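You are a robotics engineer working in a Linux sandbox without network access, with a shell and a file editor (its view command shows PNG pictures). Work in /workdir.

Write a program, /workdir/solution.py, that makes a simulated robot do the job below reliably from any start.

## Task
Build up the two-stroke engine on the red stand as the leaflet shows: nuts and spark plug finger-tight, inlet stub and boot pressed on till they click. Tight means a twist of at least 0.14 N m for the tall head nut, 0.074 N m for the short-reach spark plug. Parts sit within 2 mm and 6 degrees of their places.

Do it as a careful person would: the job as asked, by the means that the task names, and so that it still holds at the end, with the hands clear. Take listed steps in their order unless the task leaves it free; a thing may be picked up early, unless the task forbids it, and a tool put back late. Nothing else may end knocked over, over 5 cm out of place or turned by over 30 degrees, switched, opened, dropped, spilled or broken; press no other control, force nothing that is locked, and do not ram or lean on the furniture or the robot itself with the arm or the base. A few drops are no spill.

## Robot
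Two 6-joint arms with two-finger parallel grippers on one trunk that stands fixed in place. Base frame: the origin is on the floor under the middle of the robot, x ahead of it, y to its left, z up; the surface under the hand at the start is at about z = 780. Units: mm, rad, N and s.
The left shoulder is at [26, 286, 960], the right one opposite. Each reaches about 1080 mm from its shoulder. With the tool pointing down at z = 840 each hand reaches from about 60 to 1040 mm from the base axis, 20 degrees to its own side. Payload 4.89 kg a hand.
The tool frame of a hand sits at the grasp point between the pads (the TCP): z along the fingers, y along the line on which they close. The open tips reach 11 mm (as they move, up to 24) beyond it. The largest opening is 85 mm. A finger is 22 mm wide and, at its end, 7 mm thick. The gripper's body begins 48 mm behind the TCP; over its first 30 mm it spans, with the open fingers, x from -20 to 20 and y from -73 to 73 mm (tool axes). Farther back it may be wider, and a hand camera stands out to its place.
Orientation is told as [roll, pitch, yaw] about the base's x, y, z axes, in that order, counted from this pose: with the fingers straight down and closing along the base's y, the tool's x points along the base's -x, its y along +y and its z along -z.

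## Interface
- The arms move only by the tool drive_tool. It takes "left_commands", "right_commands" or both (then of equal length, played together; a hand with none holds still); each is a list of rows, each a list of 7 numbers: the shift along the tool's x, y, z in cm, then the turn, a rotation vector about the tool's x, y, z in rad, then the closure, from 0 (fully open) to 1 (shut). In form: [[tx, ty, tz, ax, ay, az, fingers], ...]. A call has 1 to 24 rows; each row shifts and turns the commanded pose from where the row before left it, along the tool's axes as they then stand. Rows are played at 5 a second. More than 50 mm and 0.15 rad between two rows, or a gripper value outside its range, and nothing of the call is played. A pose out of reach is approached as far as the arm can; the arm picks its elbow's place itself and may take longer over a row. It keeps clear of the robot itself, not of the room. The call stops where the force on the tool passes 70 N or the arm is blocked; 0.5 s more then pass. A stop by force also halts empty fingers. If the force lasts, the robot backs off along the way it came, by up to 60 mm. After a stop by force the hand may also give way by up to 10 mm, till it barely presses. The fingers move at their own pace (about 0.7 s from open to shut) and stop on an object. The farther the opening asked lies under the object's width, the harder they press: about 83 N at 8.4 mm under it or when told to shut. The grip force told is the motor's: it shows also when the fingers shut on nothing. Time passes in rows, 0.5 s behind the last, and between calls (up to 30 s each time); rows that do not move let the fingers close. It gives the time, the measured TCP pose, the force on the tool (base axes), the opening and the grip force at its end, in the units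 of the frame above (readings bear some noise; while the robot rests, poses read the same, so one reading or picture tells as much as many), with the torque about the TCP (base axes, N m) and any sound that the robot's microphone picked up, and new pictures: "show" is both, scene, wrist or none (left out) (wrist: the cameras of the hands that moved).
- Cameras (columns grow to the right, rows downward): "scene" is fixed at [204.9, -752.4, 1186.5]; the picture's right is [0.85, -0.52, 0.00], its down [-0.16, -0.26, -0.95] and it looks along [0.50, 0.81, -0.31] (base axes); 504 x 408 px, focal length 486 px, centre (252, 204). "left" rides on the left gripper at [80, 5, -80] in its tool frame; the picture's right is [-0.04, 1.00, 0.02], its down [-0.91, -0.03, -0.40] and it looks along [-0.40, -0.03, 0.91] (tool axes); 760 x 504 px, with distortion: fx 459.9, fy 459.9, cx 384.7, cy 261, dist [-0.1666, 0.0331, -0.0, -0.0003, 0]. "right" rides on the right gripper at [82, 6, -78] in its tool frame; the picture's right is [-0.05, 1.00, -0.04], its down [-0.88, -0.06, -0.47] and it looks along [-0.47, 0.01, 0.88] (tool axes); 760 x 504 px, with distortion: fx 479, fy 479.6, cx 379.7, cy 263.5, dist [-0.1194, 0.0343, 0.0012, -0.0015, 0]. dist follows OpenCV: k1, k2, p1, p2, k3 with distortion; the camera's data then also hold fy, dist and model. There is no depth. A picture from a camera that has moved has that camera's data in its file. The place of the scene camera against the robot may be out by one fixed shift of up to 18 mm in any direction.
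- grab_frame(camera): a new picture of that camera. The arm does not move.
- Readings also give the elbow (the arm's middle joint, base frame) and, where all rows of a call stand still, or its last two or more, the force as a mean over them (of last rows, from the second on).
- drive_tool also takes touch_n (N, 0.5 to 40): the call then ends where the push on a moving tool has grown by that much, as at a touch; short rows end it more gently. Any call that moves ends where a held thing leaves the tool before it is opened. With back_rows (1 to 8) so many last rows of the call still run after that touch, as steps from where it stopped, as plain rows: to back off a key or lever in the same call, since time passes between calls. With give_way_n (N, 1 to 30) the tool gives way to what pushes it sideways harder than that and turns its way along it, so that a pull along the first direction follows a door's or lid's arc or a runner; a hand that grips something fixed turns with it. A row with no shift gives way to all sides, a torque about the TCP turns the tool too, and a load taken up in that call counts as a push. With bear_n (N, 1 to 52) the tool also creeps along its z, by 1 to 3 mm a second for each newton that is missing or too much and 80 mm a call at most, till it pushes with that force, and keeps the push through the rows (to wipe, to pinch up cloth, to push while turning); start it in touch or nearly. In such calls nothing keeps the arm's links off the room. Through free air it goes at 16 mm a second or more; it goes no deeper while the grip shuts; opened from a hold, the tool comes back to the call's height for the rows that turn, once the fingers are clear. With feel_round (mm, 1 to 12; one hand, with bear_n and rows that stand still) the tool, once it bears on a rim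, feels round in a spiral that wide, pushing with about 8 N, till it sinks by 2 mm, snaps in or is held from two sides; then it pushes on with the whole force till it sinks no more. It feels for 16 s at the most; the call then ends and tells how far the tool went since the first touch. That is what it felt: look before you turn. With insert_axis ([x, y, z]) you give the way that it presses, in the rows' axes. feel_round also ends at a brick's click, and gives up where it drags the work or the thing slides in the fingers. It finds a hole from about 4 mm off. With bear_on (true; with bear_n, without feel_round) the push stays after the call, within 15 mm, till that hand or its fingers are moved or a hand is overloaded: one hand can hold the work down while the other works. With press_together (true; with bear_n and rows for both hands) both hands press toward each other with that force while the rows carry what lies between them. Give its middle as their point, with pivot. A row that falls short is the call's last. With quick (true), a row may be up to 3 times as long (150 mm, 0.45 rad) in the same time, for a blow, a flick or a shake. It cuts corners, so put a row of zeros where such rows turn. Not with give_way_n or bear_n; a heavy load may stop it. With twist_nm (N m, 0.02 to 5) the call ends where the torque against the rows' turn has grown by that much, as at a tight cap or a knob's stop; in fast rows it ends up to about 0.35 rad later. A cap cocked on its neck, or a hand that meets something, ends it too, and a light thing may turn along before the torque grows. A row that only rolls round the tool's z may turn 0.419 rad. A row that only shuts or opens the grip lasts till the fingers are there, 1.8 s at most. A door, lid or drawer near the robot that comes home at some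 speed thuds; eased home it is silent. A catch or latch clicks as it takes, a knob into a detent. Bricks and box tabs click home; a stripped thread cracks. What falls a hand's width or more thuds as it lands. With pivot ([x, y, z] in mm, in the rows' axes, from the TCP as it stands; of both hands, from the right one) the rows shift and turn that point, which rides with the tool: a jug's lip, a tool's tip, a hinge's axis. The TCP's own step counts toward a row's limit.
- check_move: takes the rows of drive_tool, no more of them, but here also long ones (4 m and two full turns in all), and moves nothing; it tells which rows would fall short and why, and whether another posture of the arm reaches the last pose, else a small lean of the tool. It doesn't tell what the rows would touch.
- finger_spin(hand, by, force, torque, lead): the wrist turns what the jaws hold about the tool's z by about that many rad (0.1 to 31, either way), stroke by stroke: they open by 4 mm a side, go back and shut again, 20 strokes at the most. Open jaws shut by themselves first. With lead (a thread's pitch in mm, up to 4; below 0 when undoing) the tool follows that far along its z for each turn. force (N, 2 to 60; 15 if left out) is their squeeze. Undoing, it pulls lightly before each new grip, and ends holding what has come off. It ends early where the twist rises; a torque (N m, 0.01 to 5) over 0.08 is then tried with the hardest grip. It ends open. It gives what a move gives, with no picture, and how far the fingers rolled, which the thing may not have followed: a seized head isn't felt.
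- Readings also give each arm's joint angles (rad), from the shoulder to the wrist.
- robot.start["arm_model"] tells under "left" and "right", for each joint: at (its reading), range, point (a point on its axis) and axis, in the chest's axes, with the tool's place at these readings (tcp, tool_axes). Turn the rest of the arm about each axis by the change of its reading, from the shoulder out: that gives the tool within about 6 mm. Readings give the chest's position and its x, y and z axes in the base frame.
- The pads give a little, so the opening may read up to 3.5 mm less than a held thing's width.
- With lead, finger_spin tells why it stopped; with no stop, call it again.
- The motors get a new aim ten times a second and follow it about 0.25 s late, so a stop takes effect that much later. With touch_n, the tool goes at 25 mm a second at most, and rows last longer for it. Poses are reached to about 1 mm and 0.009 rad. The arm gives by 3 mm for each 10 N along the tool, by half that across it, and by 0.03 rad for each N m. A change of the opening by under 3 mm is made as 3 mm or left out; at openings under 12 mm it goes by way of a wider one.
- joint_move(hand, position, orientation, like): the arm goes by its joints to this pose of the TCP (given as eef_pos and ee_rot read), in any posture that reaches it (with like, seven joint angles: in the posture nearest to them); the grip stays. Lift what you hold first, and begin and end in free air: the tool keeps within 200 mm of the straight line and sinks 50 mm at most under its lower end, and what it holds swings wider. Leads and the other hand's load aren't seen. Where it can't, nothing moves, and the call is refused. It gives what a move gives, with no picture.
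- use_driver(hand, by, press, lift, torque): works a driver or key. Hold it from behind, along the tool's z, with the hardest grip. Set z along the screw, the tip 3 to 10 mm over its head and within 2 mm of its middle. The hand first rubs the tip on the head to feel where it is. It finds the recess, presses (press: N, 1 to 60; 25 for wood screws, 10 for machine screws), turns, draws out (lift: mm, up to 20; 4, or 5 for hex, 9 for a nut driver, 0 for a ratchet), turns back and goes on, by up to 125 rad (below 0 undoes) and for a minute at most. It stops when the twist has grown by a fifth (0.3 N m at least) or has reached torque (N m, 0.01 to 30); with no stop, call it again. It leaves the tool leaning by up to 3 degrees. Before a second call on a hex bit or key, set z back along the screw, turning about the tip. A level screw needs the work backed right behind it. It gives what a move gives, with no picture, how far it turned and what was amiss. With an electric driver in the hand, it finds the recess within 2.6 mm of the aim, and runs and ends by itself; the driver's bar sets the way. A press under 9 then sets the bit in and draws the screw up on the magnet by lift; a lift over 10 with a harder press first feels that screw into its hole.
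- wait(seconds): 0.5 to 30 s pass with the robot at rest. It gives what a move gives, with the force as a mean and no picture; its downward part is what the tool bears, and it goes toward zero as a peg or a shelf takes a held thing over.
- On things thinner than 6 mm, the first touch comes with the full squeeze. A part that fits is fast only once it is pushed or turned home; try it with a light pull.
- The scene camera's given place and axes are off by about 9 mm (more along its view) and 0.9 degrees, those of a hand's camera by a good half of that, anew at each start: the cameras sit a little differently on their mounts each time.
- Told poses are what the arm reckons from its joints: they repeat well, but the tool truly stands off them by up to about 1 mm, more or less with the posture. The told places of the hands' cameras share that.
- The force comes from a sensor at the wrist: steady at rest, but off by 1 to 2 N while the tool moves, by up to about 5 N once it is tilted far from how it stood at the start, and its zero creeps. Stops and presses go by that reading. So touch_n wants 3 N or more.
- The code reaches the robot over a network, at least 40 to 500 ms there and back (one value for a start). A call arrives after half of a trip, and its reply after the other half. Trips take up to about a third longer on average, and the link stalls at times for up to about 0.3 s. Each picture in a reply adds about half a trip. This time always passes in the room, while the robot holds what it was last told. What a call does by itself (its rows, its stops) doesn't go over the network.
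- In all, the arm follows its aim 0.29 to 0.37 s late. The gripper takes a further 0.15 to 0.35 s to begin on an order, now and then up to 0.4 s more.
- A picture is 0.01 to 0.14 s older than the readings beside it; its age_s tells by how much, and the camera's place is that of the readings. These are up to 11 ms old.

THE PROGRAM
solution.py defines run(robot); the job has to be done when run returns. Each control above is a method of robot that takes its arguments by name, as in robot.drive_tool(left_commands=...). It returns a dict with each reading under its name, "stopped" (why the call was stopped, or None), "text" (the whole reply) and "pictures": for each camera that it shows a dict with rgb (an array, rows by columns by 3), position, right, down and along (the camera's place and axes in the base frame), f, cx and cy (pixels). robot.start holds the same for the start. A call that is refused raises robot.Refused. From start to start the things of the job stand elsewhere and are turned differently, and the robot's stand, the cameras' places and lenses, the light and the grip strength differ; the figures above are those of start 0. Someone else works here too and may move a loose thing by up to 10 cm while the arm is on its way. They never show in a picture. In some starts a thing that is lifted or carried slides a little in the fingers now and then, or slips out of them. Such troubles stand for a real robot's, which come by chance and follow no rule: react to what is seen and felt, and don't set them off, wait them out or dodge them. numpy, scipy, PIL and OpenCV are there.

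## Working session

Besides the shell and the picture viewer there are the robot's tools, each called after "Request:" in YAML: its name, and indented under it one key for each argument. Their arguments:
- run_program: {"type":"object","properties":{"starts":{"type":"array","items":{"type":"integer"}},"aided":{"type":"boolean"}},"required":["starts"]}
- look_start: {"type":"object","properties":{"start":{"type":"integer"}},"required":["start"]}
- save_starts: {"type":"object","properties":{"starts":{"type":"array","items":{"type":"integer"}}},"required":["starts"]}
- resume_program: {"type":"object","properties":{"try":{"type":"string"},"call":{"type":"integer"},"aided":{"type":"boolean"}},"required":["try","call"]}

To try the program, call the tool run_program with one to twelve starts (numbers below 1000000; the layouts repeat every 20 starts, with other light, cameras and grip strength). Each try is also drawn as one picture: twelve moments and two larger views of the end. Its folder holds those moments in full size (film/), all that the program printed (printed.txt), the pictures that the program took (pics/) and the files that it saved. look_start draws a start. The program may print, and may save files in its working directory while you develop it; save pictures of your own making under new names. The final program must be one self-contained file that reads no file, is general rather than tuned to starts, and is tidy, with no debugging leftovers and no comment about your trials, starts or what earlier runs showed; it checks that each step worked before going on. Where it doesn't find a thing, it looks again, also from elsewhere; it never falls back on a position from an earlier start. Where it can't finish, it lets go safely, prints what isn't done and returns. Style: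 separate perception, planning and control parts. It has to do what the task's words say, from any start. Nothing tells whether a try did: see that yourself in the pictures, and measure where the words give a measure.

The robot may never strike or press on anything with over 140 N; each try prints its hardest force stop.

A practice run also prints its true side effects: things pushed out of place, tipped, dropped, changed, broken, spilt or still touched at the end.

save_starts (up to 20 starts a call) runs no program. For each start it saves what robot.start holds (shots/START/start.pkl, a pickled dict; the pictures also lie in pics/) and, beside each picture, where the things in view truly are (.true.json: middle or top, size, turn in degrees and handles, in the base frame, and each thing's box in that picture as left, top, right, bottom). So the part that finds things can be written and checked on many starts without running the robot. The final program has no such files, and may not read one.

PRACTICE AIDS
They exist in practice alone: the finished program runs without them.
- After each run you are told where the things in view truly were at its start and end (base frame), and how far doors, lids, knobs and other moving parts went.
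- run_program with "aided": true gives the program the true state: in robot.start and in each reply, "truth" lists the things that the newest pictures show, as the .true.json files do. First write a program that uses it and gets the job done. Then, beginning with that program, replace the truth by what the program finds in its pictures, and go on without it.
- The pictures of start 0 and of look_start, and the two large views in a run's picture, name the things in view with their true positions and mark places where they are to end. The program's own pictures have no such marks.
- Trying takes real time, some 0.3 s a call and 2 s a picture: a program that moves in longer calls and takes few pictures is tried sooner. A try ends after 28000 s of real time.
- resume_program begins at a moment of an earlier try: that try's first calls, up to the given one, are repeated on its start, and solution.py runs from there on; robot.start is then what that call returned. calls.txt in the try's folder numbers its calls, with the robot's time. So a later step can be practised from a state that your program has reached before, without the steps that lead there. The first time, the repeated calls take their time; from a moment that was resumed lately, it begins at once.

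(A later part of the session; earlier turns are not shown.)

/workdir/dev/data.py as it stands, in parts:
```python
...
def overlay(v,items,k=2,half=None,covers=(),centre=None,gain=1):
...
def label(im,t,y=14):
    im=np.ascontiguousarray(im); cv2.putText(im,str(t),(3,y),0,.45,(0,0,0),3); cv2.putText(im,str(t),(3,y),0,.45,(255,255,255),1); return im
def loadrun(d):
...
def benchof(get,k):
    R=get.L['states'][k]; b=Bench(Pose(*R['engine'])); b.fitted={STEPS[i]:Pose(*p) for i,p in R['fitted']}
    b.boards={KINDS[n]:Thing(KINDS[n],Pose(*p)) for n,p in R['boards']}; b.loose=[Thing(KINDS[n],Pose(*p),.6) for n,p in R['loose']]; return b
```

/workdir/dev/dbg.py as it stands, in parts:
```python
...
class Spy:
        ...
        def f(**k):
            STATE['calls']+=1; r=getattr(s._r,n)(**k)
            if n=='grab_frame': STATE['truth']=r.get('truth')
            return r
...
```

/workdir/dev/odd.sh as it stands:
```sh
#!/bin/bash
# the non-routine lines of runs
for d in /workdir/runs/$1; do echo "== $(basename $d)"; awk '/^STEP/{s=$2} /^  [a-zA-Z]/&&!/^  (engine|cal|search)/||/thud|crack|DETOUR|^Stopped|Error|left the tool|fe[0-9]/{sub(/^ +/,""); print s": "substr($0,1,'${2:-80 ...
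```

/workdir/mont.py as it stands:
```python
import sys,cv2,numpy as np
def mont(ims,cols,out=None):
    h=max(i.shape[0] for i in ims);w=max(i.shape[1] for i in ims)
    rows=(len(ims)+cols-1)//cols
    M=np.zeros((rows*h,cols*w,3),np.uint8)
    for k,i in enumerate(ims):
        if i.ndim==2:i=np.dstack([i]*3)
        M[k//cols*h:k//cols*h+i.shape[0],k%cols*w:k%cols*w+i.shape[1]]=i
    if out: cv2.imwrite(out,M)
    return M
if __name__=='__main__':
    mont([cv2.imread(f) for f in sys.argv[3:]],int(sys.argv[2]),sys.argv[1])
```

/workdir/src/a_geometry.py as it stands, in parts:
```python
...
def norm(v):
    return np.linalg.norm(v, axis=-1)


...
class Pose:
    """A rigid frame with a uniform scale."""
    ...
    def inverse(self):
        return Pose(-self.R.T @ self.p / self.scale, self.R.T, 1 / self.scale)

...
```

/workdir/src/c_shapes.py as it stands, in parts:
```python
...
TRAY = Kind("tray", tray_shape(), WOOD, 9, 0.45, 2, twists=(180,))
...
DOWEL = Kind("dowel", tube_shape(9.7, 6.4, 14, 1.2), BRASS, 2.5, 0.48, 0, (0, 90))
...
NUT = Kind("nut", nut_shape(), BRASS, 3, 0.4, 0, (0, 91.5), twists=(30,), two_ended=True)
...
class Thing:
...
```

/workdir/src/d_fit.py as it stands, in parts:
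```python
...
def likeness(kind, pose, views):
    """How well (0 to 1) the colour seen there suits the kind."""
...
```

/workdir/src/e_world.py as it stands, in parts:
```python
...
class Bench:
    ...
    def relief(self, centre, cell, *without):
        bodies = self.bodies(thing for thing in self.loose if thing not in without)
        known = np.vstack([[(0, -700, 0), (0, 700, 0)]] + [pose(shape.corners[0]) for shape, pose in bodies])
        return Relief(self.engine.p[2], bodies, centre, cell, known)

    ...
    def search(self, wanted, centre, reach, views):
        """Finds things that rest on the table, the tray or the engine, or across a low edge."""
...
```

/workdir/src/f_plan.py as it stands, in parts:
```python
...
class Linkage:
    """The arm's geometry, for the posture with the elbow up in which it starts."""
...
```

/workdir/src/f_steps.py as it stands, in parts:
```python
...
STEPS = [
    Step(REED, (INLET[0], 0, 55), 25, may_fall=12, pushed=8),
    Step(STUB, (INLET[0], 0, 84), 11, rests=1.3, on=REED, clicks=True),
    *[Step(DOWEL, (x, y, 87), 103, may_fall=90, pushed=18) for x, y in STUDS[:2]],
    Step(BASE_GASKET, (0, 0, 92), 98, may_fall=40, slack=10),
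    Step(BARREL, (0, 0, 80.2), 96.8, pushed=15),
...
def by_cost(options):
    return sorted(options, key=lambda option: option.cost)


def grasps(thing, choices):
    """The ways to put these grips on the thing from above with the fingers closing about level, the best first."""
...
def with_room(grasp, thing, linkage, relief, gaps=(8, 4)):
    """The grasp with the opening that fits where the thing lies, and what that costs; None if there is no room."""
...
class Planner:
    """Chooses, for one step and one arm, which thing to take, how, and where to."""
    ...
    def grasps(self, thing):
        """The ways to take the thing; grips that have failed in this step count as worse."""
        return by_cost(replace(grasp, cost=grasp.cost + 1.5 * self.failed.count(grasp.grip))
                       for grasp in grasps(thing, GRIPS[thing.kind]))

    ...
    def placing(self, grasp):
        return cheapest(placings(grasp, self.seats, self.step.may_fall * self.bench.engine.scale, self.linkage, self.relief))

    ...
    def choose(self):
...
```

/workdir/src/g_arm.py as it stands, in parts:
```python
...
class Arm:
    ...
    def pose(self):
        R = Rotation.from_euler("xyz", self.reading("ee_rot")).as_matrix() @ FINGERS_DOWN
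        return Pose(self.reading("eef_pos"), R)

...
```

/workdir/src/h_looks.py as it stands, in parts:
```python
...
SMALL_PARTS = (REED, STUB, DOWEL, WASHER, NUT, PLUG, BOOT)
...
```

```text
      1476 to4.5 d[-0.1  0.3 -8.4] F[ 2.4  1.  -2.8] Tz0.03 w20.5/20  
      1478 to4.5 d[ -0.2  -0.2 -18.5] F[ 1.9  1.8 -1.9] Tz-0.09 w20.5/20  
    lower aim [-0.11 -0.3 ] left -0.7 meets 23.8 fall 0.0
      1487 to5 d[  0.1   0.3 -30.3] F[ 1.2 -0.4  1.1] Tz0.05 w0.0/27 STOP 
      1488 be20 d[ 0.   0.1 -0.4] F[ 0.6 -0.7 20.7] Tz0.05 w0.0/28  
      1490 be38 d[-0.1 -0.5 -1.3] F[-2.  -1.9 36.5] Tz0.04 w0.0/29  heard: snap
    follow 0.60 [-0.37 -0.12 -0.  ] 0.10
    seat #126 0.73 [-0.09 -0.05  0.44] y-0.4 t0.2
boot: on
                                                                                                                                                                                                                                                                                                                                                                                                                                                                                                                                                                                                                                                                                                                                                                                                                                                                                                                                                                                                                                                                                                                                                                                                                                                                                                                                                                                                                                                                                                                                                            
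END real 5319 step 17

start 118: the program ran to its end; ended at 316 s after 138 calls; force stops 0; side effects: none; picture: runs/026_start118/film.png
truly, at the start (base frame, mm): reed valve block middle [686.0, -269.0, 802.0], turned -4.0 degrees; green base gasket middle [525.0, 261.0, 797.0], turned -82.0 degrees; finned cylinder barrel middle [716.0, 255.0, 821.0], turned 135.0 degrees; copper head gasket middle [504.0, 375.0, 797.0], turned 100.0 degrees; cylinder head middle [633.0, 394.0, 805.0], turned -82.0 degrees; hollow dowel middle [739.0, -261.0, 788.0], turned -165.0 degrees; head washer middle [547.0, -127.0, 791.0], turned -82.0 degrees; hollow dowel middle [621.0, -112.0, 788.0], turned -169.0 degrees; head washer middle [557.0, -171.0, 791.0], turned 85.0 degrees; head washer middle [568.0, -214.0, 791.0], turned 98.0 degrees; head washer middle [578.0, -257.0, 791.0], turned -89.0 degrees; rubber inlet stub middle [663.0, -173.0, 798.0], turned -107.0 degrees; tall head nut middle [603.0, -143.0, 788.0], turned -149.0 degrees; tall head nut middle [521.0, -117.0, 788.0], turned -22.0 degrees; tall head nut middle [622.0, -277.0, 788.0], turned -141.0 degrees; tall head nut middle [574.0, -288.0, 788.0], turned 64.0 degrees
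truly, at the end (base frame, mm): reed valve block middle [652.0, 16.0, 848.0], turned 95.0 degrees; green base gasket middle [525.0, 261.0, 797.0], turned -82.0 degrees; finned cylinder barrel middle [716.0, 255.0, 821.0], turned 135.0 degrees; copper head gasket middle [504.0, 375.0, 797.0], turned 100.0 degrees; cylinder head middle [633.0, 394.0, 805.0], turned -82.0 degrees; hollow dowel middle [739.0, -261.0, 788.0], turned -165.0 degrees; head washer middle [547.0, -127.0, 791.0], turned -82.0 degrees; hollow dowel middle [615.0, 116.0, 868.0], turned 147.0 degrees; head washer middle [557.0, -171.0, 791.0], turned 85.0 degrees; head washer middle [568.0, -214.0, 791.0], turned 98.0 degrees; head washer middle [578.0, -257.0, 791.0], turned -89.0 degrees; rubber inlet stub middle [652.0, 16.0, 873.0], turned -42.0 degrees; tall head nut middle [601.0, -140.0, 788.0], turned 131.0 degrees; tall head nut middle [523.0, -114.0, 788.0], turned 57.0 degrees; tall head nut middle [619.0, -275.0, 788.0], turned 139.0 degrees; tall head nut middle [572.0, -286.0, 788.0], turned 145.0 degrees
9/42
    hand #38 0.78 [ 0.34  0.21 -0.18] [-0.1 -0.  -0.2] w9.9/43
    follow 0.75 [0.22 0.2  0.  ] -0.01
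      281 to4.5 d[-0.2  0.5 -2.5] F[-0.4  0.6  0.6] Tz-0.05 w9.9/42 STOP 
      282 be8 d[-0.1  0.   0. ] F[-2.1  0.6  7. ] Tz-0.07 w9.9/42  
      291 be8,fe3.5 d[  1.8  -1.  -84.1] F[-0.2  0.2 -0.5] Tz-0.02 w9.9/42  
      293 to4.5 d[  0.1   0.2 -10.4] F[-0.9 -0.6 -0.9] Tz-0.03 w9.9/43 STOP 
      294 be8 d[-0.3 -0.1 -8.5] F[ 0.7 -2.8  5.4] Tz-0.02 w9.9/42  
      296 to4.5 d[0.2 0.  0. ] F[-0.6  0.   0.7] Tz-0.03 w9.9/42 STOP 
      297 be18 d[-0.2  0.  -0.1] F[-2.3 -3.5 17.3] Tz-0.03 w9.9/43  
    lower aim [-0.6   0.17] left 0.5 meets 103.6 fall 0.0
    follow 0.77 [-0.15 -0.38 -0.  ] 0.03
    seat #40 0.74 [-0.11 -0.11  1.09] y-0.6 t0.1
dowel: on
STEP 3 dowel t 308 call 135 real 561
Stopped: the fingers cannot get at the dowel. Not done: dowel, base gasket, barrel, head gasket, head, washer, washer, washer, washer, nut, nut, nut, nut, spark plug, boot.
                                                                                                                                                                                                                                                                                                                                                                                                                                                                                                                                                                                                                                                                                                                                                                                                                                                                                                                                                                                                                                                                                                                                                                                                                                                                                                                                                                                                                                                                                                                                                            
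END real 569 step 3

start 119: the program ran to its end; ended at 1812 s after 917 calls; force stops 0; side effects: none; picture: runs/026_start119/film.png
truly, at the start (base frame, mm): reed valve block middle [720.0, -310.0, 814.0], turned 9.0 degrees; green base gasket middle [481.0, 125.0, 807.0], turned -74.0 degrees; finned cylinder barrel middle [586.0, 135.0, 832.0], turned 45.0 degrees; copper head gasket middle [449.0, 242.0, 807.0], turned 97.0 degrees; cylinder head middle [585.0, 286.0, 814.0], turned 118.0 degrees; hollow dowel middle [770.0, -361.0, 800.0], turned 105.0 degrees; head washer middle [545.0, -287.0, 803.0], turned -88.0 degrees; hollow dowel middle [633.0, -369.0, 800.0], turned 46.0 degrees; head washer middle [552.0, -329.0, 803.0], turned 105.0 degrees; head washer middle [558.0, -372.0, 803.0], turned -88.0 degrees; head washer middle [565.0, -414.0, 803.0], turned 110.0 degrees; rubber inlet stub middle [672.0, -316.0, 809.0], turned -71.0 degrees; tall head nut middle [641.0, -405.0, 800.0], turned -111.0 degrees; tall head nut middle [783.0, -437.0, 800.0], turned 175.0 degrees; tall head nut middle [548.0, -440.0, 800.0], turned -67.0 degrees; tall head nut middle [535.0, -266.0, 800.0], turned -153.0 degrees
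truly, at the end (base frame, mm): reed valve block middle [745.0, -116.0, 858.0], turned 147.0 degrees; finned cylinder barrel middle [680.0, -81.0, 901.0], turned -33.0 degrees; cylinder head middle [684.0, -76.0, 953.0], turned 147.0 degrees; head washer middle [646.0, -84.0, 959.0], turned -56.0 degrees; rubber inlet stub middle [745.0, -116.0, 882.0], turned 73.0 degrees; tall head nut middle [692.0, -114.0, 970.0], turned -62.0 degrees; tall head nut middle [722.0, -68.0, 970.0], turned -120.0 degrees; tall head nut middle [646.0, -84.0, 970.0], turned -64.0 degrees; tall head nut middle [676.0, -38.0, 970.0], turned -111.0 degrees; short-reach spark plug middle [684.0, -76.0, 972.0], turned -115.0 degrees; spark plug boot middle [684.0, -76.0, 998.0], turned -171.0 degrees
ghten True 0.332 
    follow 0.57 [-0.17 -0.04 -0.  ] 0.08
    seat #137 0.57 [-0.05  0.08  0.04] y6.5 t0.4
spark plug: on
STEP 17 boot t 1757 call 890 real 5479
    plan seat [ 625. -312.  803.] 0.4/0.4 a1.07 h33 p4 s0 open 8.0 fall 0.0
    again #138 0.81 [-0.78  2.33  0.  ] 0 deg
      1767 to4 d[  0.    0.  -20.2] F[-0.4 -0.6  1.1] Tz0.06 w26.7/0  
    hand #139 0.34 [ 0.01 -0.05  0.01] [-2.3  0.1  4.6] w16.5/19
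    hand #140 0.37 [0.04 0.2  0.02] [-0.4  0.  -0.2] w16.5/19
    follow 0.42 [ 0.13 -0.04 -0.  ] -0.03
      1782 to4.5 d[-0.1  0.  -8.2] F[2.8 2.4 1.3] Tz-0.32 w20.1/61  
      1784 to4.5 d[  0.1   0.3 -18.4] F[2.8 2.4 1.3] Tz-0.25 w20.1/60  
    lower aim [ 0.12 -0.25] left -1.3 meets 22.8 fall 0.0
      1794 to5 d[  1.1  -0.3 -29.4] F[0.3 0.5 1.5] Tz-0.02 w0.0/49 STOP 
      1796 be20 d[-0.4  0.  -1.5] F[-0.3 -0.1 20.5] Tz-0.02 w0.0/51  heard: snap
    follow 0.56 [-0.02 -0.13 -0.  ] 0.03
    seat #142 0.73 [-0.18 -0.28  0.45] y-0.9 t0.0
boot: on
                                                                                                                                                                                                                                                                                                                                                                                                                                                                                                                                                                                                                                                                                                                                                                                                                                                                                                                                                                                                                                                                                                                                                                                                                                                                                                                                                                                                                                                                                                                                                            
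END real 5601 step 17

start 101: the program ran to its end; ended at 1765 s after 844 calls; force stops 0; side effects: none; picture: runs/026_start101/film.png
truly, at the start (base frame, mm): reed valve block middle [552.0, -225.0, 811.0], turned -59.0 degrees; green base gasket middle [341.0, 286.0, 807.0], turned -82.0 degrees; finned cylinder barrel middle [517.0, 318.0, 830.0], turned -86.0 degrees; copper head gasket middle [325.0, 398.0, 806.0], turned -84.0 degrees; cylinder head middle [452.0, 417.0, 813.0], turned -82.0 degrees; head washer middle [366.0, -164.0, 802.0], turned -75.0 degrees; rubber inlet stub middle [353.0, -56.0, 807.0], turned 102.0 degrees; tall head nut middle [505.0, -254.0, 790.0], turned 133.0 degrees; tall head nut middle [436.0, -203.0, 799.0], turned 41.0 degrees; tall head nut middle [336.0, -272.0, 790.0], turned -50.0 degrees; tall head nut middle [500.0, -108.0, 799.0], turned -163.0 degrees; short-reach spark plug middle [440.0, -56.0, 802.0], turned 145.0 degrees; spark plug boot middle [432.0, -134.0, 802.0], turned -171.0 degrees; stand-mounted crankcase middle [484.0, 117.0, 873.0], turned -84.0 degrees; cylinder board middle [398.0, 351.0, 797.0], turned -82.0 degrees; long paper towel middle [737.0, -261.0, 786.0], its own corners [[637.0, -193.0, 784.0], [633.0, -293.0, 784.0], [834.0, -286.0, 786.0], [755.0, -196.0, 787.0]], 100% lying open
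truly, at the end (base frame, mm): reed valve block middle [490.0, 61.0, 855.0], turned 96.0 degrees; finned cylinder barrel middle [477.0, 130.0, 897.0], turned -85.0 degrees; cylinder head middle [482.0, 131.0, 946.0], turned 95.0 degrees; rubber inlet stub middle [490.0, 61.0, 878.0], turned 147.0 degrees; tall head nut middle [454.0, 154.0, 963.0], turned 179.0 degrees; tall head nut middle [511.0, 106.0, 963.0], turned -155.0 degrees; tall head nut middle [459.0, 101.0, 963.0], turned -62.0 degrees; short-reach spark plug middle [482.0, 131.0, 965.0], turned -32.0 degrees; spark plug boot middle [482.0, 131.0, 990.0], turned -145.0 degrees
 ] w17.3/15
      1691 to4 d[ -0.2   0.1 -32.2] F[-0.5  0.6  0.6] Tz-0.01 w17.3/15 STOP 
    plan seat [ 424. -283.  793.] 0.0/0.0 a1.07 h33 p4 s0 open 8.0 fall 0.0
    again #118 0.78 [1.04 0.08 0.  ] 0 deg
      1709 to4 d[  0.2   0.5 -18.5] F[-2.   1.5  2.8] Tz-0.10 w26.9/0  
    hand #119 0.38 [ 0.13 -0.51  0.07] [ 1.9 -0.   1. ] w16.3/23
    hand #120 0.42 [-0.18 -0.22 -0.06] [-0.5  1.4 -3.7] w16.3/22
    follow 0.44 [-0.43  0.13 -0.  ] -0.06
      1729 to4.5 d[ 0.1  0.  -8.4] F[ 0.5  1.4 -1. ] Tz-0.06 w18.7/35  
      1731 to4.5 d[  0.3   0.2 -16.6] F[0.9 2.  0.7] Tz-0.05 w18.7/35  
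    lower aim [-0.44 -0.43] left -0.3 meets 22.0 fall 0.0
      1743 to5 d[ -0.4   0.4 -29.8] F[-0.5  0.2  2. ] Tz-0.01 w0.0/42 STOP 
      1745 be20 d[ 0.1  0.5 -0.3] F[-2.  -1.  20.9] Tz-0.01 w0.0/43  
      1747 be38 d[-0.4 -0.3 -0.7] F[-3.9 -3.9 36.8] Tz-0.02 w0.0/43  heard: snap
    follow 0.57 [ 0.6  -0.18 -0.  ] 0.05
    seat #122 0.72 [0.06 0.04 0.51] y3.6 t0.2
boot: on
                                                                                                                                                                                                                                                                                                                                                                                                                                                                                                                                                                                                                                                                                                                                                                                                                                                                                                                                                                                                                                                                                                                                                                                                                                                                                                                                                                                                                                                                                                                                                            
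END real 6376 step 17

start 107: the program ran to its end; ended at 1913 s after 901 calls; force stops 0; side effects: none; picture: runs/026_start107/film.png
truly, at the start (base frame, mm): reed valve block middle [600.0, -295.0, 804.0], turned -78.0 degrees; green base gasket middle [579.0, 264.0, 806.0], turned -93.0 degrees; finned cylinder barrel middle [766.0, 282.0, 831.0], turned 125.0 degrees; copper head gasket middle [585.0, 384.0, 806.0], turned -81.0 degrees; cylinder head middle [713.0, 393.0, 814.0], turned 59.0 degrees; hollow dowel middle [634.0, -216.0, 800.0], turned -31.0 degrees; head washer middle [546.0, -74.0, 803.0], turned -101.0 degrees; hollow dowel middle [568.0, -120.0, 800.0], turned 0.0 degrees; head washer middle [541.0, -116.0, 803.0], turned -79.0 degrees; head washer middle [535.0, -158.0, 803.0], turned -112.0 degrees; head washer middle [529.0, -201.0, 803.0], turned -93.0 degrees; rubber inlet stub middle [668.0, -203.0, 809.0], turned -165.0 degrees; tall head nut middle [671.0, -152.0, 800.0], turned -67.0 degrees; tall head nut middle [585.0, -89.0, 800.0], turned -37.0 degrees; tall head nut middle [509.0, -197.0, 800.0], turned -34.0 degrees; tall head nut middle [730.0, -269.0, 800.0], turned 93.0 degrees
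truly, at the end (base frame, mm): reed valve block middle [668.0, 9.0, 858.0], turned 87.0 degrees; finned cylinder barrel middle [666.0, 81.0, 901.0], turned -93.0 degrees; cylinder head middle [672.0, 82.0, 953.0], turned -93.0 degrees; rubber inlet stub middle [668.0, 9.0, 882.0], turned -91.0 degrees; tall head nut middle [646.0, 110.0, 970.0], turned 136.0 degrees; tall head nut middle [643.0, 55.0, 970.0], turned 31.0 degrees; tall head nut middle [698.0, 52.0, 970.0], turned 96.0 degrees; spark plug boot middle [672.0, 82.0, 998.0], turned -58.0 degrees
  1856 to4 d[ -0.2  -0.7 -19.3] F[ 1.   1.1 -0.8] Tz-0.01 w26.5/0  
    hand #144 0.29 [-0.45  0.11  0.88] [ 2.4  0.  -5. ] w14.8/6
    hand #145 0.23 [-0.02  0.04 -0.01] [0.1 0.  0.1] w14.8/6
    follow 0.44 [ 0.19 -0.03 -0.  ] -0.03
      1871 to4.5 d[-0.2 -0.1 -8.6] F[-1.9 -0.3 -2.4] Tz-0.10 w19.5/41  
      1873 to4.5 d[ 0.  -0.3 -5. ] F[-2.1 -1.3 -2.6] Tz-0.03 w19.5/41 STOP 
      1875 be8 d[ -0.7  -0.2 -12.9] F[-3.8 -3.2 12. ] Tz-0.01 w19.5/42  
      1876 to4.5 d[-0.2  0.1  0.1] F[-1.5 -1.2  0.4] Tz0.04 w19.5/41 STOP 
    lower aim [0.24 0.02] left -1.2 meets 22.9 fall 0.0
      1890 to5 d[  0.7   0.2 -31.1] F[0.2 0.4 1.2] Tz0.00 w0.0/44 STOP 
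      1892 be20 d[-0.3  0.  -0.3] F[-0.9 -0.8 19.6] Tz0.00 w0.0/50  
      1894 be38 d[-0.3  0.3 -0.1] F[-1.9 -1.4 37.5] Tz0.01 w0.0/51  
      1896 be52 d[ 0.1 -0.3 -0.8] F[-3.4 -3.9 52.2] Tz0.01 w0.0/51  heard: snap
    follow 0.61 [-0.04 -0.14 -0.  ] -0.00
    seat #147 0.76 [-0.    0.15 -0.14] y2.6 t0.2
boot: on
                                                                                                                                                                                                                                                                                                                                                                                                                                                                                                                                                                                                                                                                                                                                                                                                                                                                                                                                                                                                                                                                                                                                                                                                                                                                                                                                                                                                                                                                                                                                                            
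END real 5698 step 17
```

```bash
cd /workdir
dev/odd.sh '026_start1??' 90 30 | grep -v -E "DETOUR|exhaust|Stopped"; grep -E "PINCH|again" runs/026_start0/printed.txt | head -4; for d in runs/026_start1??; do grep exhaust $d/printed.txt | tail -1; done | tr '\n' ';'
```

```text
== 026_start101
1: 260  d[-2.7  2.5 24.8] F[0.  0.2 0.1] Tz-0.03 w18.7/0 the held thing left the tool; the co
13: the nut has moved
15: the nut has moved
== 026_start107
12: the nut is gone from its place
15: stopped in row 3 (right hand): the arm was blocked (forearm on something outside); the com
15: the fingers missed the nut
16: the spark plug has moved
17: 1785  d[ 95.6 231.7 216.9] F[-2.5 -1.7 -1.8] Tz0.03 w14.0/0 the held thing left the tool; 
17: stopped in row 24 (right hand): the held thing left the tool; the commanded pose is now th
== 026_start111
== 026_start113
2: 326 be8,fe3.5 d[ 0.  -0.5 -0.1] F[-1.2 -0.1  1.8] Tz0.02 w9.4/53 it sank and bears again, 
3: 393 be8,fe3.5 d[0.7 0.  0. ] F[0.5 0.4 0.6] Tz0.04 w9.4/53 it sank and bears again, or is 
7: 654 be8,fe3.5 d[-0.8  0.   0.1] F[ 1.   0.1 -3.2] Tz-0.01 w21.2/52 it sank and bears again
      2 15: the nut has moved
15: the fingers missed the nut
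== 026_start114
12: the nut is gone from its place
14: the hand does not get to its place
15: the hand does not get to its place
15: the nut is gone from its place
16: the spark plug has moved
17: the boot has moved
== 026_start115
2: 307 be8,fe3.5 d[-0.7 -0.5 -1.7] F[-0.6  1.9 -0.1] Tz-0.18 w9.5/73 it sank and bears again,
== 026_start116
2: the fingers don't get down to the dowel
3: the dowel is gone from its place
      3 3: the dowel is gone from its place
3: 676  d[ 1.3  1.8 85. ] F[-1.2 -0.7 -0.7] Tz-0.13 w8.1/0 the held thing left the tool; the 
12: the nut has moved
14: the nut has moved
== 026_start117
1: 232  d[ 0.1  0.2 33.1] F[ 0.5  0.  -0.6] Tz0.00 w18.0/0 the held thing left the tool; the 
12: the nut has moved
12: 690 be8,fe3.5 d[-1.4 -0.5 -3.9] F[ 1.7  2.2 -2.8] Tz-0.03 w14.0/25 it sank and bears again
13: the nut is gone from its place
15: 1188 be8,fe3.5 d[0.1 0.2 0.2] F[ 1.3  0.6 -1.7] Tz0.00 w14.0/29 it sank and bears again, o
15: 1190  d[ 0.7  0.3 24.9] F[ 1.7  1.5 -2. ] Tz-0.02 w5.2/0 the held thing left the tool; the
15: stopped in row 4 (right hand): the held thing left the tool; the commanded pose is now the
== 026_start118
2: 291 be8,fe3.5 d[  1.8  -1.  -84.1] F[-0.2  0.2 -0.5] Tz-0.02 w9.9/42  
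== 026_start119
0: 215 be8,fe3.5 d[ -1.1   0.1 -23.4] F[ 0.4 -1.2  0.7] Tz-0.02 w21.6/60 it sank and bears ag
1: the fingers missed the inlet stub
1: 248  d[-0.1 -0.2 19.6] F[-0.1  0.   0. ] Tz-0.01 w28.5/5 the held thing left the tool; the
1: 285  d[-0.5  0.1 11.5] F[ 0.7 -0.6 -0.5] Tz-0.02 w26.1/13 the held thing left the tool; th
1: the inlet stub slipped out
1: 322  d[-0.2  0.  -0.4] F[ 0.2 -0.3  0.5] Tz0.03 w26.1/25 the held thing left the tool; the
1: 324  d[ 0.4 -0.1 25.7] F[ 0.2 -0.1 -0.6] Tz0.00 w24.3/19 the held thing left the tool; the
1: the inlet stub slipped out
13: 1099 be8,fe3.5 d[ 0.  -0.4  0.1] F[1.8 1.1 1.9] Tz-0.37 w13.5/43 it sank and bears again, 
    again #11 0.71 [0.12 0.08 0.  ] 0 deg
    again #13 0.68 [ 0.01 -0.19  0.  ] 0 deg
   PINCH head w lean -1.0 force 6 W 14.2 z 0.2 [-0.5 -0.1  1.4] 0.4:13.5/2 0.9:13.5/1 1.4:13.5/5
    again #15 0.68 [-0.26  0.12  0.  ] 0 deg
  exhaust 3 -85 lead 56 [-86.0];  exhaust 3 125 lead 55 [125.0];  exhaust 3 -81 lead 55 [-81.0];  exhaust 3 103 lead 63 [103.0];  exhaust 3 75 lead 45 [75.0];  exhaust 6 78 lead 61 [78.0];  exhaust 6 95 lead 49 [95.0];  exhaust 3 -133 lead 58 [-133.0];  exhaust 6 135 lead 29 [135.0];  exhaust 6 45 lead 47 [45.0];
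```

```bash
cd /workdir/dev; cat > why.py <<'EOF'
# why.py RUN step: what the planner makes of the state before a step
from data import *
G=loadrun(sys.argv[1]); k=int(sys.argv[2]); b=benchof(G,k); st=STEPS[k]
lk=Linkage(G.L['states'][k]['model']['right' if st.kind in SMALL_PARTS else 'left'],np.array([0,0,960.]))
if not any(t.kind is st.kind for t in b.loose): b.loose+=[Thing(st.kind,Pose(*p)) for t,n,p,s in G.L['log'][-1]['fits'] if t=='search']
P=Planner(b,st,lk)
for t in b.loose:
    if t.kind is st.kind:
        print(t.middle,'tray',b.boards[TRAY].pose.inverse()(t.middle),'tilt %.0f'%np.degrees(t.pose.tilt),'R2',t.pose.R[2],'near',[(o.kind.name,round(norm(o.middle-t.middle))) for o in b.loose if 0<norm(o.middle-t.middle)<70])
        rel=b.relief(t.middle,.5,t); gs=P.grasps(t); rm=[g for g in (with_room(g,t,lk,rel) for g in gs) if g]
        print(' grasps',len(gs),'room',len(rm),[round(g.cost,1) for g in by_cost(rm)[:4]],'placings',sum(bool(P.placing(g)) for g in by_cost(rm)[:30]))
print(P.choose().cost)
EOF
python3 why.py 026_start111 0; python3 why.py 026_start115 3; python3 why.py 026_start118 3
```

```text
[ 691.08 -169.07  804.17] tray [-152.6    81.4    20.86] tilt 72 R2 [-0.    0.95  0.31] near []
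 grasps 12 room 0 [] placings 0
inf
[ 703.98 -119.28  800.26] tray [-62.64  99.61  13.89] tilt 90 R2 [-1.  0. -0.] near []
 grasps 40 room 0 [] placings 0
inf
[762.69 -49.75 773.34] tray [-108.02  127.89    1.67] tilt 90 R2 [-1.  0. -0.] near []
 grasps 40 room 0 [] placings 0
inf
```

```bash
cd /workdir; for s in 115 118 116 114 113 107 119 101 117; do grep -m1 "  search" runs/026_start$s/printed.txt; done; cat src/d_fit.py | sed -n '55,100p'; cd dev; cat > at.py <<'EOF'
# at.py RUN x,y,z i j k ... : raw crops round a point
from data import *
ims=[]
for a in sys.argv[1:]:
    if 'start' in a: G=loadrun(a); nm=a[9:]
    elif ',' in a: c=np.array(eval(a),float)
    else:
        v=G(int(a)); ims.append(label(overlay(v,[(k,p) for t,k,p,s in v.fits if k!='engine'],2,100,centre=c),nm+' #'+a))
while len(ims)%min(6,len(ims)): ims.append(ims[0]*0)
cv2.imwrite('/workdir/v/a.png',np.vstack([np.hstack(ims[i:i+6]) for i in range(0,len(ims),6)]))
EOF
python3 at.py 026_start111 691,-169,804 7 8 9 026_start115 660,-250,802 7 8 9 704,-119,800 49 50 51 026_start118 739,-261,788 7 8 9 762,-50,775 7 8 9 026_start116 763,-192,800 7 8 9
```

```text
  search bo70 wa87 wa87 wa87 wa84 in73 sp52 re64 nu41 nu39 nu40 nu39 do49 do43
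  search bo72 do78 wa86 re78 wa84 wa84 in78 wa84 sp59 nu59 nu59 nu55 do72 nu57
  search bo75 wa90 wa89 wa89 wa89 in74 do72 re68 sp50 do61 nu43 nu39 nu27
  search bo79 wa89 wa89 wa87 wa86 re73 in71 sp49 nu46 nu44 nu42 do51 do51 nu38
  search bo74 wa90 in80 wa88 wa89 wa88 nu63 do71 sp57 nu59 re71 do68 nu56 nu57
  search bo81 re82 in79 wa87 wa86 wa85 wa85 do71 nu60 do70 nu58 nu54 sp51 nu53
  search bo79 wa88 wa87 wa87 wa86 in76 re69 sp54 nu57 do63 nu50 nu48 do55 nu46
  search bo79 wa90 wa89 wa88 wa85 do73 in75 re76 do69 nu56 nu54 sp50 nu45 nu50
  search bo73 do76 in81 wa85 wa84 wa85 wa82 sp59 re76 nu59 do71 nu57 nu54 nu52
    colours = np.vstack([sample(view.rgb, at)[view.sees(at)] for view, at in zip(views, pixels)])
    if not len(colours):
        return 0.0
    r, g, b = np.median(colours, 0)
    tint = np.array([r - g, (r + g) / 2 - b]) / ((r + g + b) / 3 + 10)
    tint = unit(tint) * min(norm(tint), max(norm(kind.tint), 0.75))
    return float(np.exp(-(norm(tint - kind.tint) / (0.42 + 0.3 * norm(kind.tint))) ** 4))


def nudged(pose, x, about):
    """The pose shifted by x[:3], and turned by x[3:6] and scaled by exp(x[6]) about a point of its own."""
    R, scale = turn(x[3:6]) @ pose.R, pose.scale * np.exp(x[6])
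    return Pose(pose(about) + x[:3] - R @ about * scale, R, scale)


def leeway(shift, spin, size=0.0, axes=np.eye(3)):
    """How far a guessed pose may be off: along three axes, about them, and in its scale."""
    return block_diag(axes * shift, axes * spin, size)


def fit(shape, guess, views, doubt, covers=(), reaches=(6, 4, 3, 2, 2), about=None):
    """Moves the shape from a guessed pose onto the pictures' edges, within the leeway `doubt`."""
    about = shape.edges[:, 0].mean(0) if about is None else about
    x = np.zeros(7)
    for reach in reaches:
        pose = nudged(guess, doubt @ x, about)
        slopes, offsets, weights = [np.zeros((1, 7))], [[0.0]], [[0.0]]
        for view in views:
            points, pixels, normals = visible_edges(shape, pose, view, covers)
            if len(points):
                offset, clarity = edge_offsets(view, pixels, normals, reach)
                world = pose(points)
                pull = np.einsum("knj,nj->nk", view.project(world + 0.1 * np.eye(3)[:, None]) - pixels, normals) / 0.1
                arm = world - pose(about)
                slopes.append(np.c_[pull, np.cross(arm, pull), np.sum(arm * pull, 1)])
                offsets.append(offset)
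                weights.append(clarity)
        slopes, offsets, weights = np.vstack(slopes) @ doubt, np.concatenate(offsets), np.concatenate(weights)
        step = np.zeros(7)
        for softness in np.array([1.0, 0.6, 0.4, 0.3, 0.25]) * reach:
            weighted = slopes.T * (weights / (1 + ((offsets - slopes @ step) / softness) ** 2) ** 2)
            step = np.linalg.solve(weighted @ slopes + 4 * np.eye(7), weighted @ offsets - 4 * x)
        x += step
    return nudged(guess, doubt @ x, about)
```

View /workdir/v/a.png

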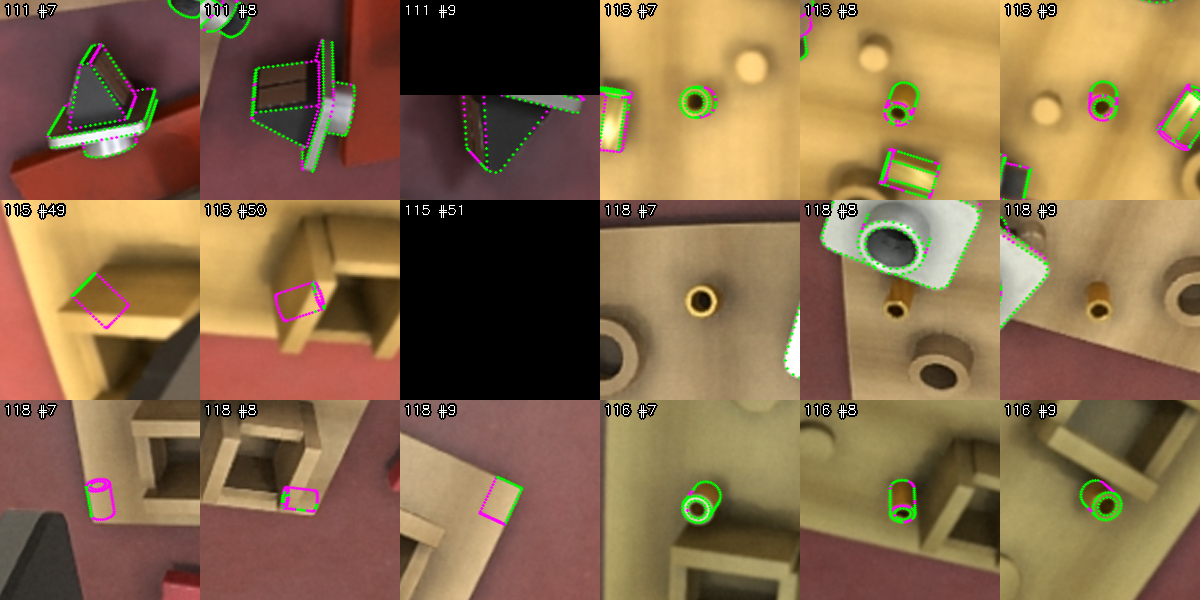

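```bash
cd /workdir; sed -n '1,54p' src/d_fit.py; sed -n '1,75p' src/b_camera.py | grep -n -A22 "def edges"; cd dev; cat > t20.py <<'EOF'
# search for dowels and nuts on recorded surveys: true scores (at the true place) and the best false ones
from data import *
RUNS=['021_start%d'%s for s in (0,1,3,4,5,6,7,8,10)]+['023_start12','023_start17','026_start9']+['026_start%d'%s for s in (111,113,114,115,116,117,118,119,101,107)]
def surveyed(r):
    G=loadrun(r); idx=[i for i,e in enumerate(G.L['log'][:12]) if any(f[0]=='search' for f in e['fits'])]
    V=[G(i) for i in idx]; T={}
    for v in V:
        for t in v.e['truth'] or []:
            if not any(n==t['name'] and norm(np.subtract(c,t['centre']))<7 for n,c in T): T[t['name'],tuple(t['centre'])]=t
    return G,V,list(T.values())
if __name__=='__main__':
  for r in RUNS[int(sys.argv[1])::2]:
    try: G,V,T=surveyed(r); b=benchof(G,0)
    except Exception as e: continue
    b.loose=[t for t in b.loose if t.kind not in (DOWEL,NUT)]; t0=time.time()
    F=b.search({DOWEL:4,NUT:6},b.boards[TRAY].pose.p,210,V); o=[]
    for k,n in ((DOWEL,'holl'),(NUT,'tall')):
        C=[np.array(t['centre']) for t in T if t['name'][:4]==n]; Fk=[f for f in F if f.kind is k]
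        o+=['|']+['%.0f'%(100*max([f.score for f in Fk if norm(f.middle-c)<6]+[0])) for c in C]+['(%.0f)'%(f.score*100) for f in Fk if all(norm(f.middle-c)>=6 for c in C)]
    print(r[9:],*o,'t%.0f'%(time.time()-t0),flush=True)
EOF
cat > two.sh <<'EOF'
#!/bin/bash
export OMP_NUM_THREADS=1 OPENBLAS_NUM_THREADS=1; cd /workdir/dev
python3 $1 0 > /tmp/a 2>&1 &  python3 $1 1 > /tmp/b 2>&1; wait; cat /tmp/a /tmp/b
EOF
chmod +x two.sh; time ./two.sh t20.py
```

```text
# =====================================================================================
# Perception: laying shapes over pictures
# =====================================================================================

def visible_edges(shape, pose, view, covers=()):
    """The shape's edge points in a view: places on the shape, pixels and normals in the picture."""
    points, tangents = shape.outline_from(pose.inverse()(view.pose.p))
    pixels = view.project(pose(points))
    step = view.project(pose(points + 0.5 * tangents)) - pixels
    keep = view.sees(pixels) & (norm(step) > 0.05 * view.focal[0] / norm(pose.p - view.pose.p))
    for body, place in covers:
        inside = place.inverse()
        keep &= ~body.hides(inside(pose(points)), inside(view.pose.p))
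    return points[keep], pixels[keep], unit(step[keep])[:, ::-1] * [1, -1]


def edge_offsets(view, pixels, normals, reach):
    """For each point, the distance along its normal to the most fitting edge, and how clear that is (0 to 1)."""
    steps = np.arange(-reach - 1, reach + 1.01, 0.5)
    line = pixels[:, None] + steps[None, :, None] * normals[:, None]
    along = (normals[:, ::-1] * [1, -1])[:, None]
    before, at, after = (sample(view.tones, line + k * along) for k in (-1, 0, 1))
    mean = (before + at + after) / 3
    across = np.sum((mean[:, 2:] - mean[:, :-2]) ** 2, 2)
    askew = np.sum((after - before) ** 2, 2)[:, 1:-1] / 4
    slope = np.sqrt(np.maximum(across - 3 * askew, 0))
    peak = (slope[:, 1:-1] >= slope[:, :-2]) & (slope[:, 1:-1] > slope[:, 2:])
    clarity = peak * slope[:, 1:-1] ** 2 / (slope[:, 1:-1] ** 2 + 0.04 ** 2)
    best = np.argmax(clarity * slope[:, 1:-1] ** 0.3 * np.exp(-0.5 * (steps[2:-2] / reach) ** 2), 1)
    rows = np.arange(len(best))
    a, b, c = (np.sqrt(across[rows, best + k]) for k in range(3))
    return steps[best + 2] + 0.5 * np.clip((c - a) / (2 * (2 * b - a - c) + 1e-9), -1, 1), clarity[rows, best]


def edge_scores(shape, pose, views, covers=()):
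    """For each visible point on the shape's edges, how well (0 to 1) the pictures bear it out."""
    scores = [np.zeros(8)]
    for view in views:
        _, pixels, normals = visible_edges(shape, pose, view, covers)
        if len(pixels):
            sharpness = max(0.9, 0.35 * view.focal[0] / norm(pose.p - view.pose.p))
            offsets, clarity = edge_offsets(view, pixels, normals, round(2 * sharpness))
            scores.append(clarity * np.exp(-0.5 * (offsets / sharpness) ** 2))
    return np.concatenate(scores)


def support(shape, pose, views, covers=()):
    return float(edge_scores(shape, pose, views, covers).mean())


def likeness(kind, pose, views):
    """How well (0 to 1) the colour seen there suits the kind."""
    points = pose(kind.middle + 0.8 * (kind.shape.skin[::3] - kind.middle))
    pixels = [view.project(points) for view in views]
38:    def edges(self):
39-        """Thin edges, as the cosine and sine of twice their normal's angle, times how clear they are."""
40-        dx, dy = (cv2.Sobel(self.tones, cv2.CV_32F, *order, scale=0.125) for order in ((1, 0), (0, 1)))
41-        doubled = np.sum((dx + 1j * dy) ** 2, 2)
42-        power, angle = np.abs(doubled), np.angle(doubled) / 2
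43-        pixels = np.dstack(np.meshgrid(np.arange(dx.shape[1]), np.arange(dx.shape[0])))
44-        normal = np.dstack([np.cos(angle), np.sin(angle)])
45-        crest = (power >= sample(power, pixels + normal)) & (power > sample(power, pixels - normal))
46-        doubled *= crest * self.free / (power + 0.05 ** 2)
47-        return np.dstack([doubled.real, doubled.imag])
48-
49-    def grain(self, blur):
50-        """The edges, smeared over so many pixels."""
51-        if blur not in self._grains:
52-            smeared = cv2.GaussianBlur(self.edges, (0, 0), blur) * (2.5 * blur)
53-            self._grains = {blur: smeared / np.maximum(norm(smeared), 1)[..., None]}
54-        return self._grains[blur]
55-
56-    def project(self, points):
57-        pose = self.pose
58-        q = (np.asarray(points, float) - pose.p) @ pose.R
59-        depth = np.maximum(q[..., 2], 1.0)
60-        x, y = q[..., 0] / depth, q[..., 1] / depth
0 | 68 57 | 53 57 53 56 t13
3 | 71 79 (50) (38) | 53 57 55 55 (32) t12
5 | 66 74 | 50 55 50 47 (34) t12
7 | 58 63 (36) (39) | 51 56 49 48 (30) t12
10 | 69 64 | 54 54 56 48 (29) t12
17 | 62 75 | 54 56 59 54 (27) (28) t12
111 | 68 68 | 51 56 59 58 (31) t12
114 | 51 51 (42) | 46 42 43 39 (29) t12
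116 | 61 71 (34) | 46 46 41 39 (31) (28) t13
118 | 60 78 | 59 55 59 57 t12
101 | 73 69 (38) (33) | 54 50 56 45 (35) t12
6 | 65 74 (42) | 62 58 61 62 t13
8 | 77 75 (47) | 51 41 48 47 (33) t13
12 | 70 59 | 47 46 51 50 t13
113 | 68 71 (40) | 56 64 59 57 t11
115 | 49 43 (40) (35) | 39 40 39 41 (33) t12
117 | 70 76 | 52 59 57 54 t12
119 | 52 63 (42) | 50 56 45 48 t12
107 | 70 71 | 54 60 53 58 (33) t12
real	2m17.372s
user	3m56.055s
sys	0m0.717s
```

```bash
cd /workdir/dev; sed -n '14,37p;60,85p' ../src/b_camera.py; cat > t21.py <<'EOF'
from t20 import *
ims=[]
for r in sys.argv[1:]:
    G,V,T=surveyed(r); b=benchof(G,0); b.loose=[t for t in b.loose if t.kind is not DOWEL]
    F=b.search({DOWEL:3},b.boards[TRAY].pose.p,210,V)
    for f in F:
        if f.score<.53:
            for v in V[1:4]: ims.append(label(overlay(v,[(DOWEL.shape,f.pose)],3,70,centre=f.middle),'%s %.2f l%.2f'%(r[9:],f.score,likeness(DOWEL,f.pose,V))))
while len(ims)%9: ims.append(ims[0]*0)
cv2.imwrite('/workdir/v/a.png',np.vstack([np.hstack(ims[i:i+9]) for i in range(0,len(ims),9)]))
EOF
python3 t21.py 021_start3 021_start8 021_start6 026_start114 026_start115 026_start119
```

```text
    def __init__(self, picture, mount):
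        self.rgb = np.ascontiguousarray(picture["rgb"], np.uint8)
        self.mount = mount
        axes = np.array([picture["right"], picture["down"], picture["along"]], float).T
        self.told = Pose(np.array(picture["position"], float), Rotation.from_matrix(axes).as_matrix())
        self.focal = np.array([picture["f"], picture.get("fy", picture["f"])], float)
        self.centre = np.array([picture["cx"], picture["cy"]], float)
        self.dist = np.array(picture.get("dist", np.zeros(5)), float)
        self.free = np.ones(self.rgb.shape[:2], np.uint8)
        self._grains = {}

    @property
    def pose(self):
        return self.told @ self.mount.error

    @cached_property
    def tones(self):
        """Brightness and two colour contrasts, relative to the brightness round about."""
        r, g, b = np.moveaxis(cv2.GaussianBlur(self.rgb.astype(np.float32), (0, 0), 0.7), 2, 0)
        grey = (r + g + b) / 3
        return np.dstack([grey, r - g, (r + g) / 2 - b]) / (cv2.blur(grey, (41, 41)) + 20)[..., None]

    @cached_property
        x, y = q[..., 0] / depth, q[..., 1] / depth
        k1, k2, p1, p2, k3 = self.dist
        r2 = np.minimum(x * x + y * y, 2.0)
        radial = 1 + r2 * (k1 + r2 * (k2 + r2 * k3))
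        u = x * radial + 2 * p1 * x * y + p2 * (r2 + 2 * x * x)
        v = y * radial + p1 * (r2 + 2 * y * y) + 2 * p2 * x * y
        return np.stack([u, v], -1) * self.focal + self.centre

    def camera_rays(self, pixels):
        seen = (np.asarray(pixels, float).reshape(-1, 1, 2) - self.centre) / self.focal
        flat = cv2.undistortPointsIter(seen, np.eye(3), self.dist, None, None, (cv2.TERM_CRITERIA_COUNT, 30, 0))
        return unit(np.c_[flat[:, 0], np.ones(len(flat))])

    def on_level(self, pixels, z):
        """Where the rays through these pixels meet the level plane at height z."""
        pose = self.pose
        rays = self.camera_rays(pixels) @ pose.R.T
        return pose.p + rays * ((z - pose.p[2]) / rays[:, 2:])

    def sees(self, pixels):
        """Which pixels lie inside the picture and are not covered by the hand."""
        return sample(self.free, pixels, cv2.INTER_NEAREST, cv2.BORDER_CONSTANT) > 0


def sample(image, pixels, how=cv2.INTER_LINEAR, border=cv2.BORDER_REPLICATE):
    count = pixels.size // 2
```

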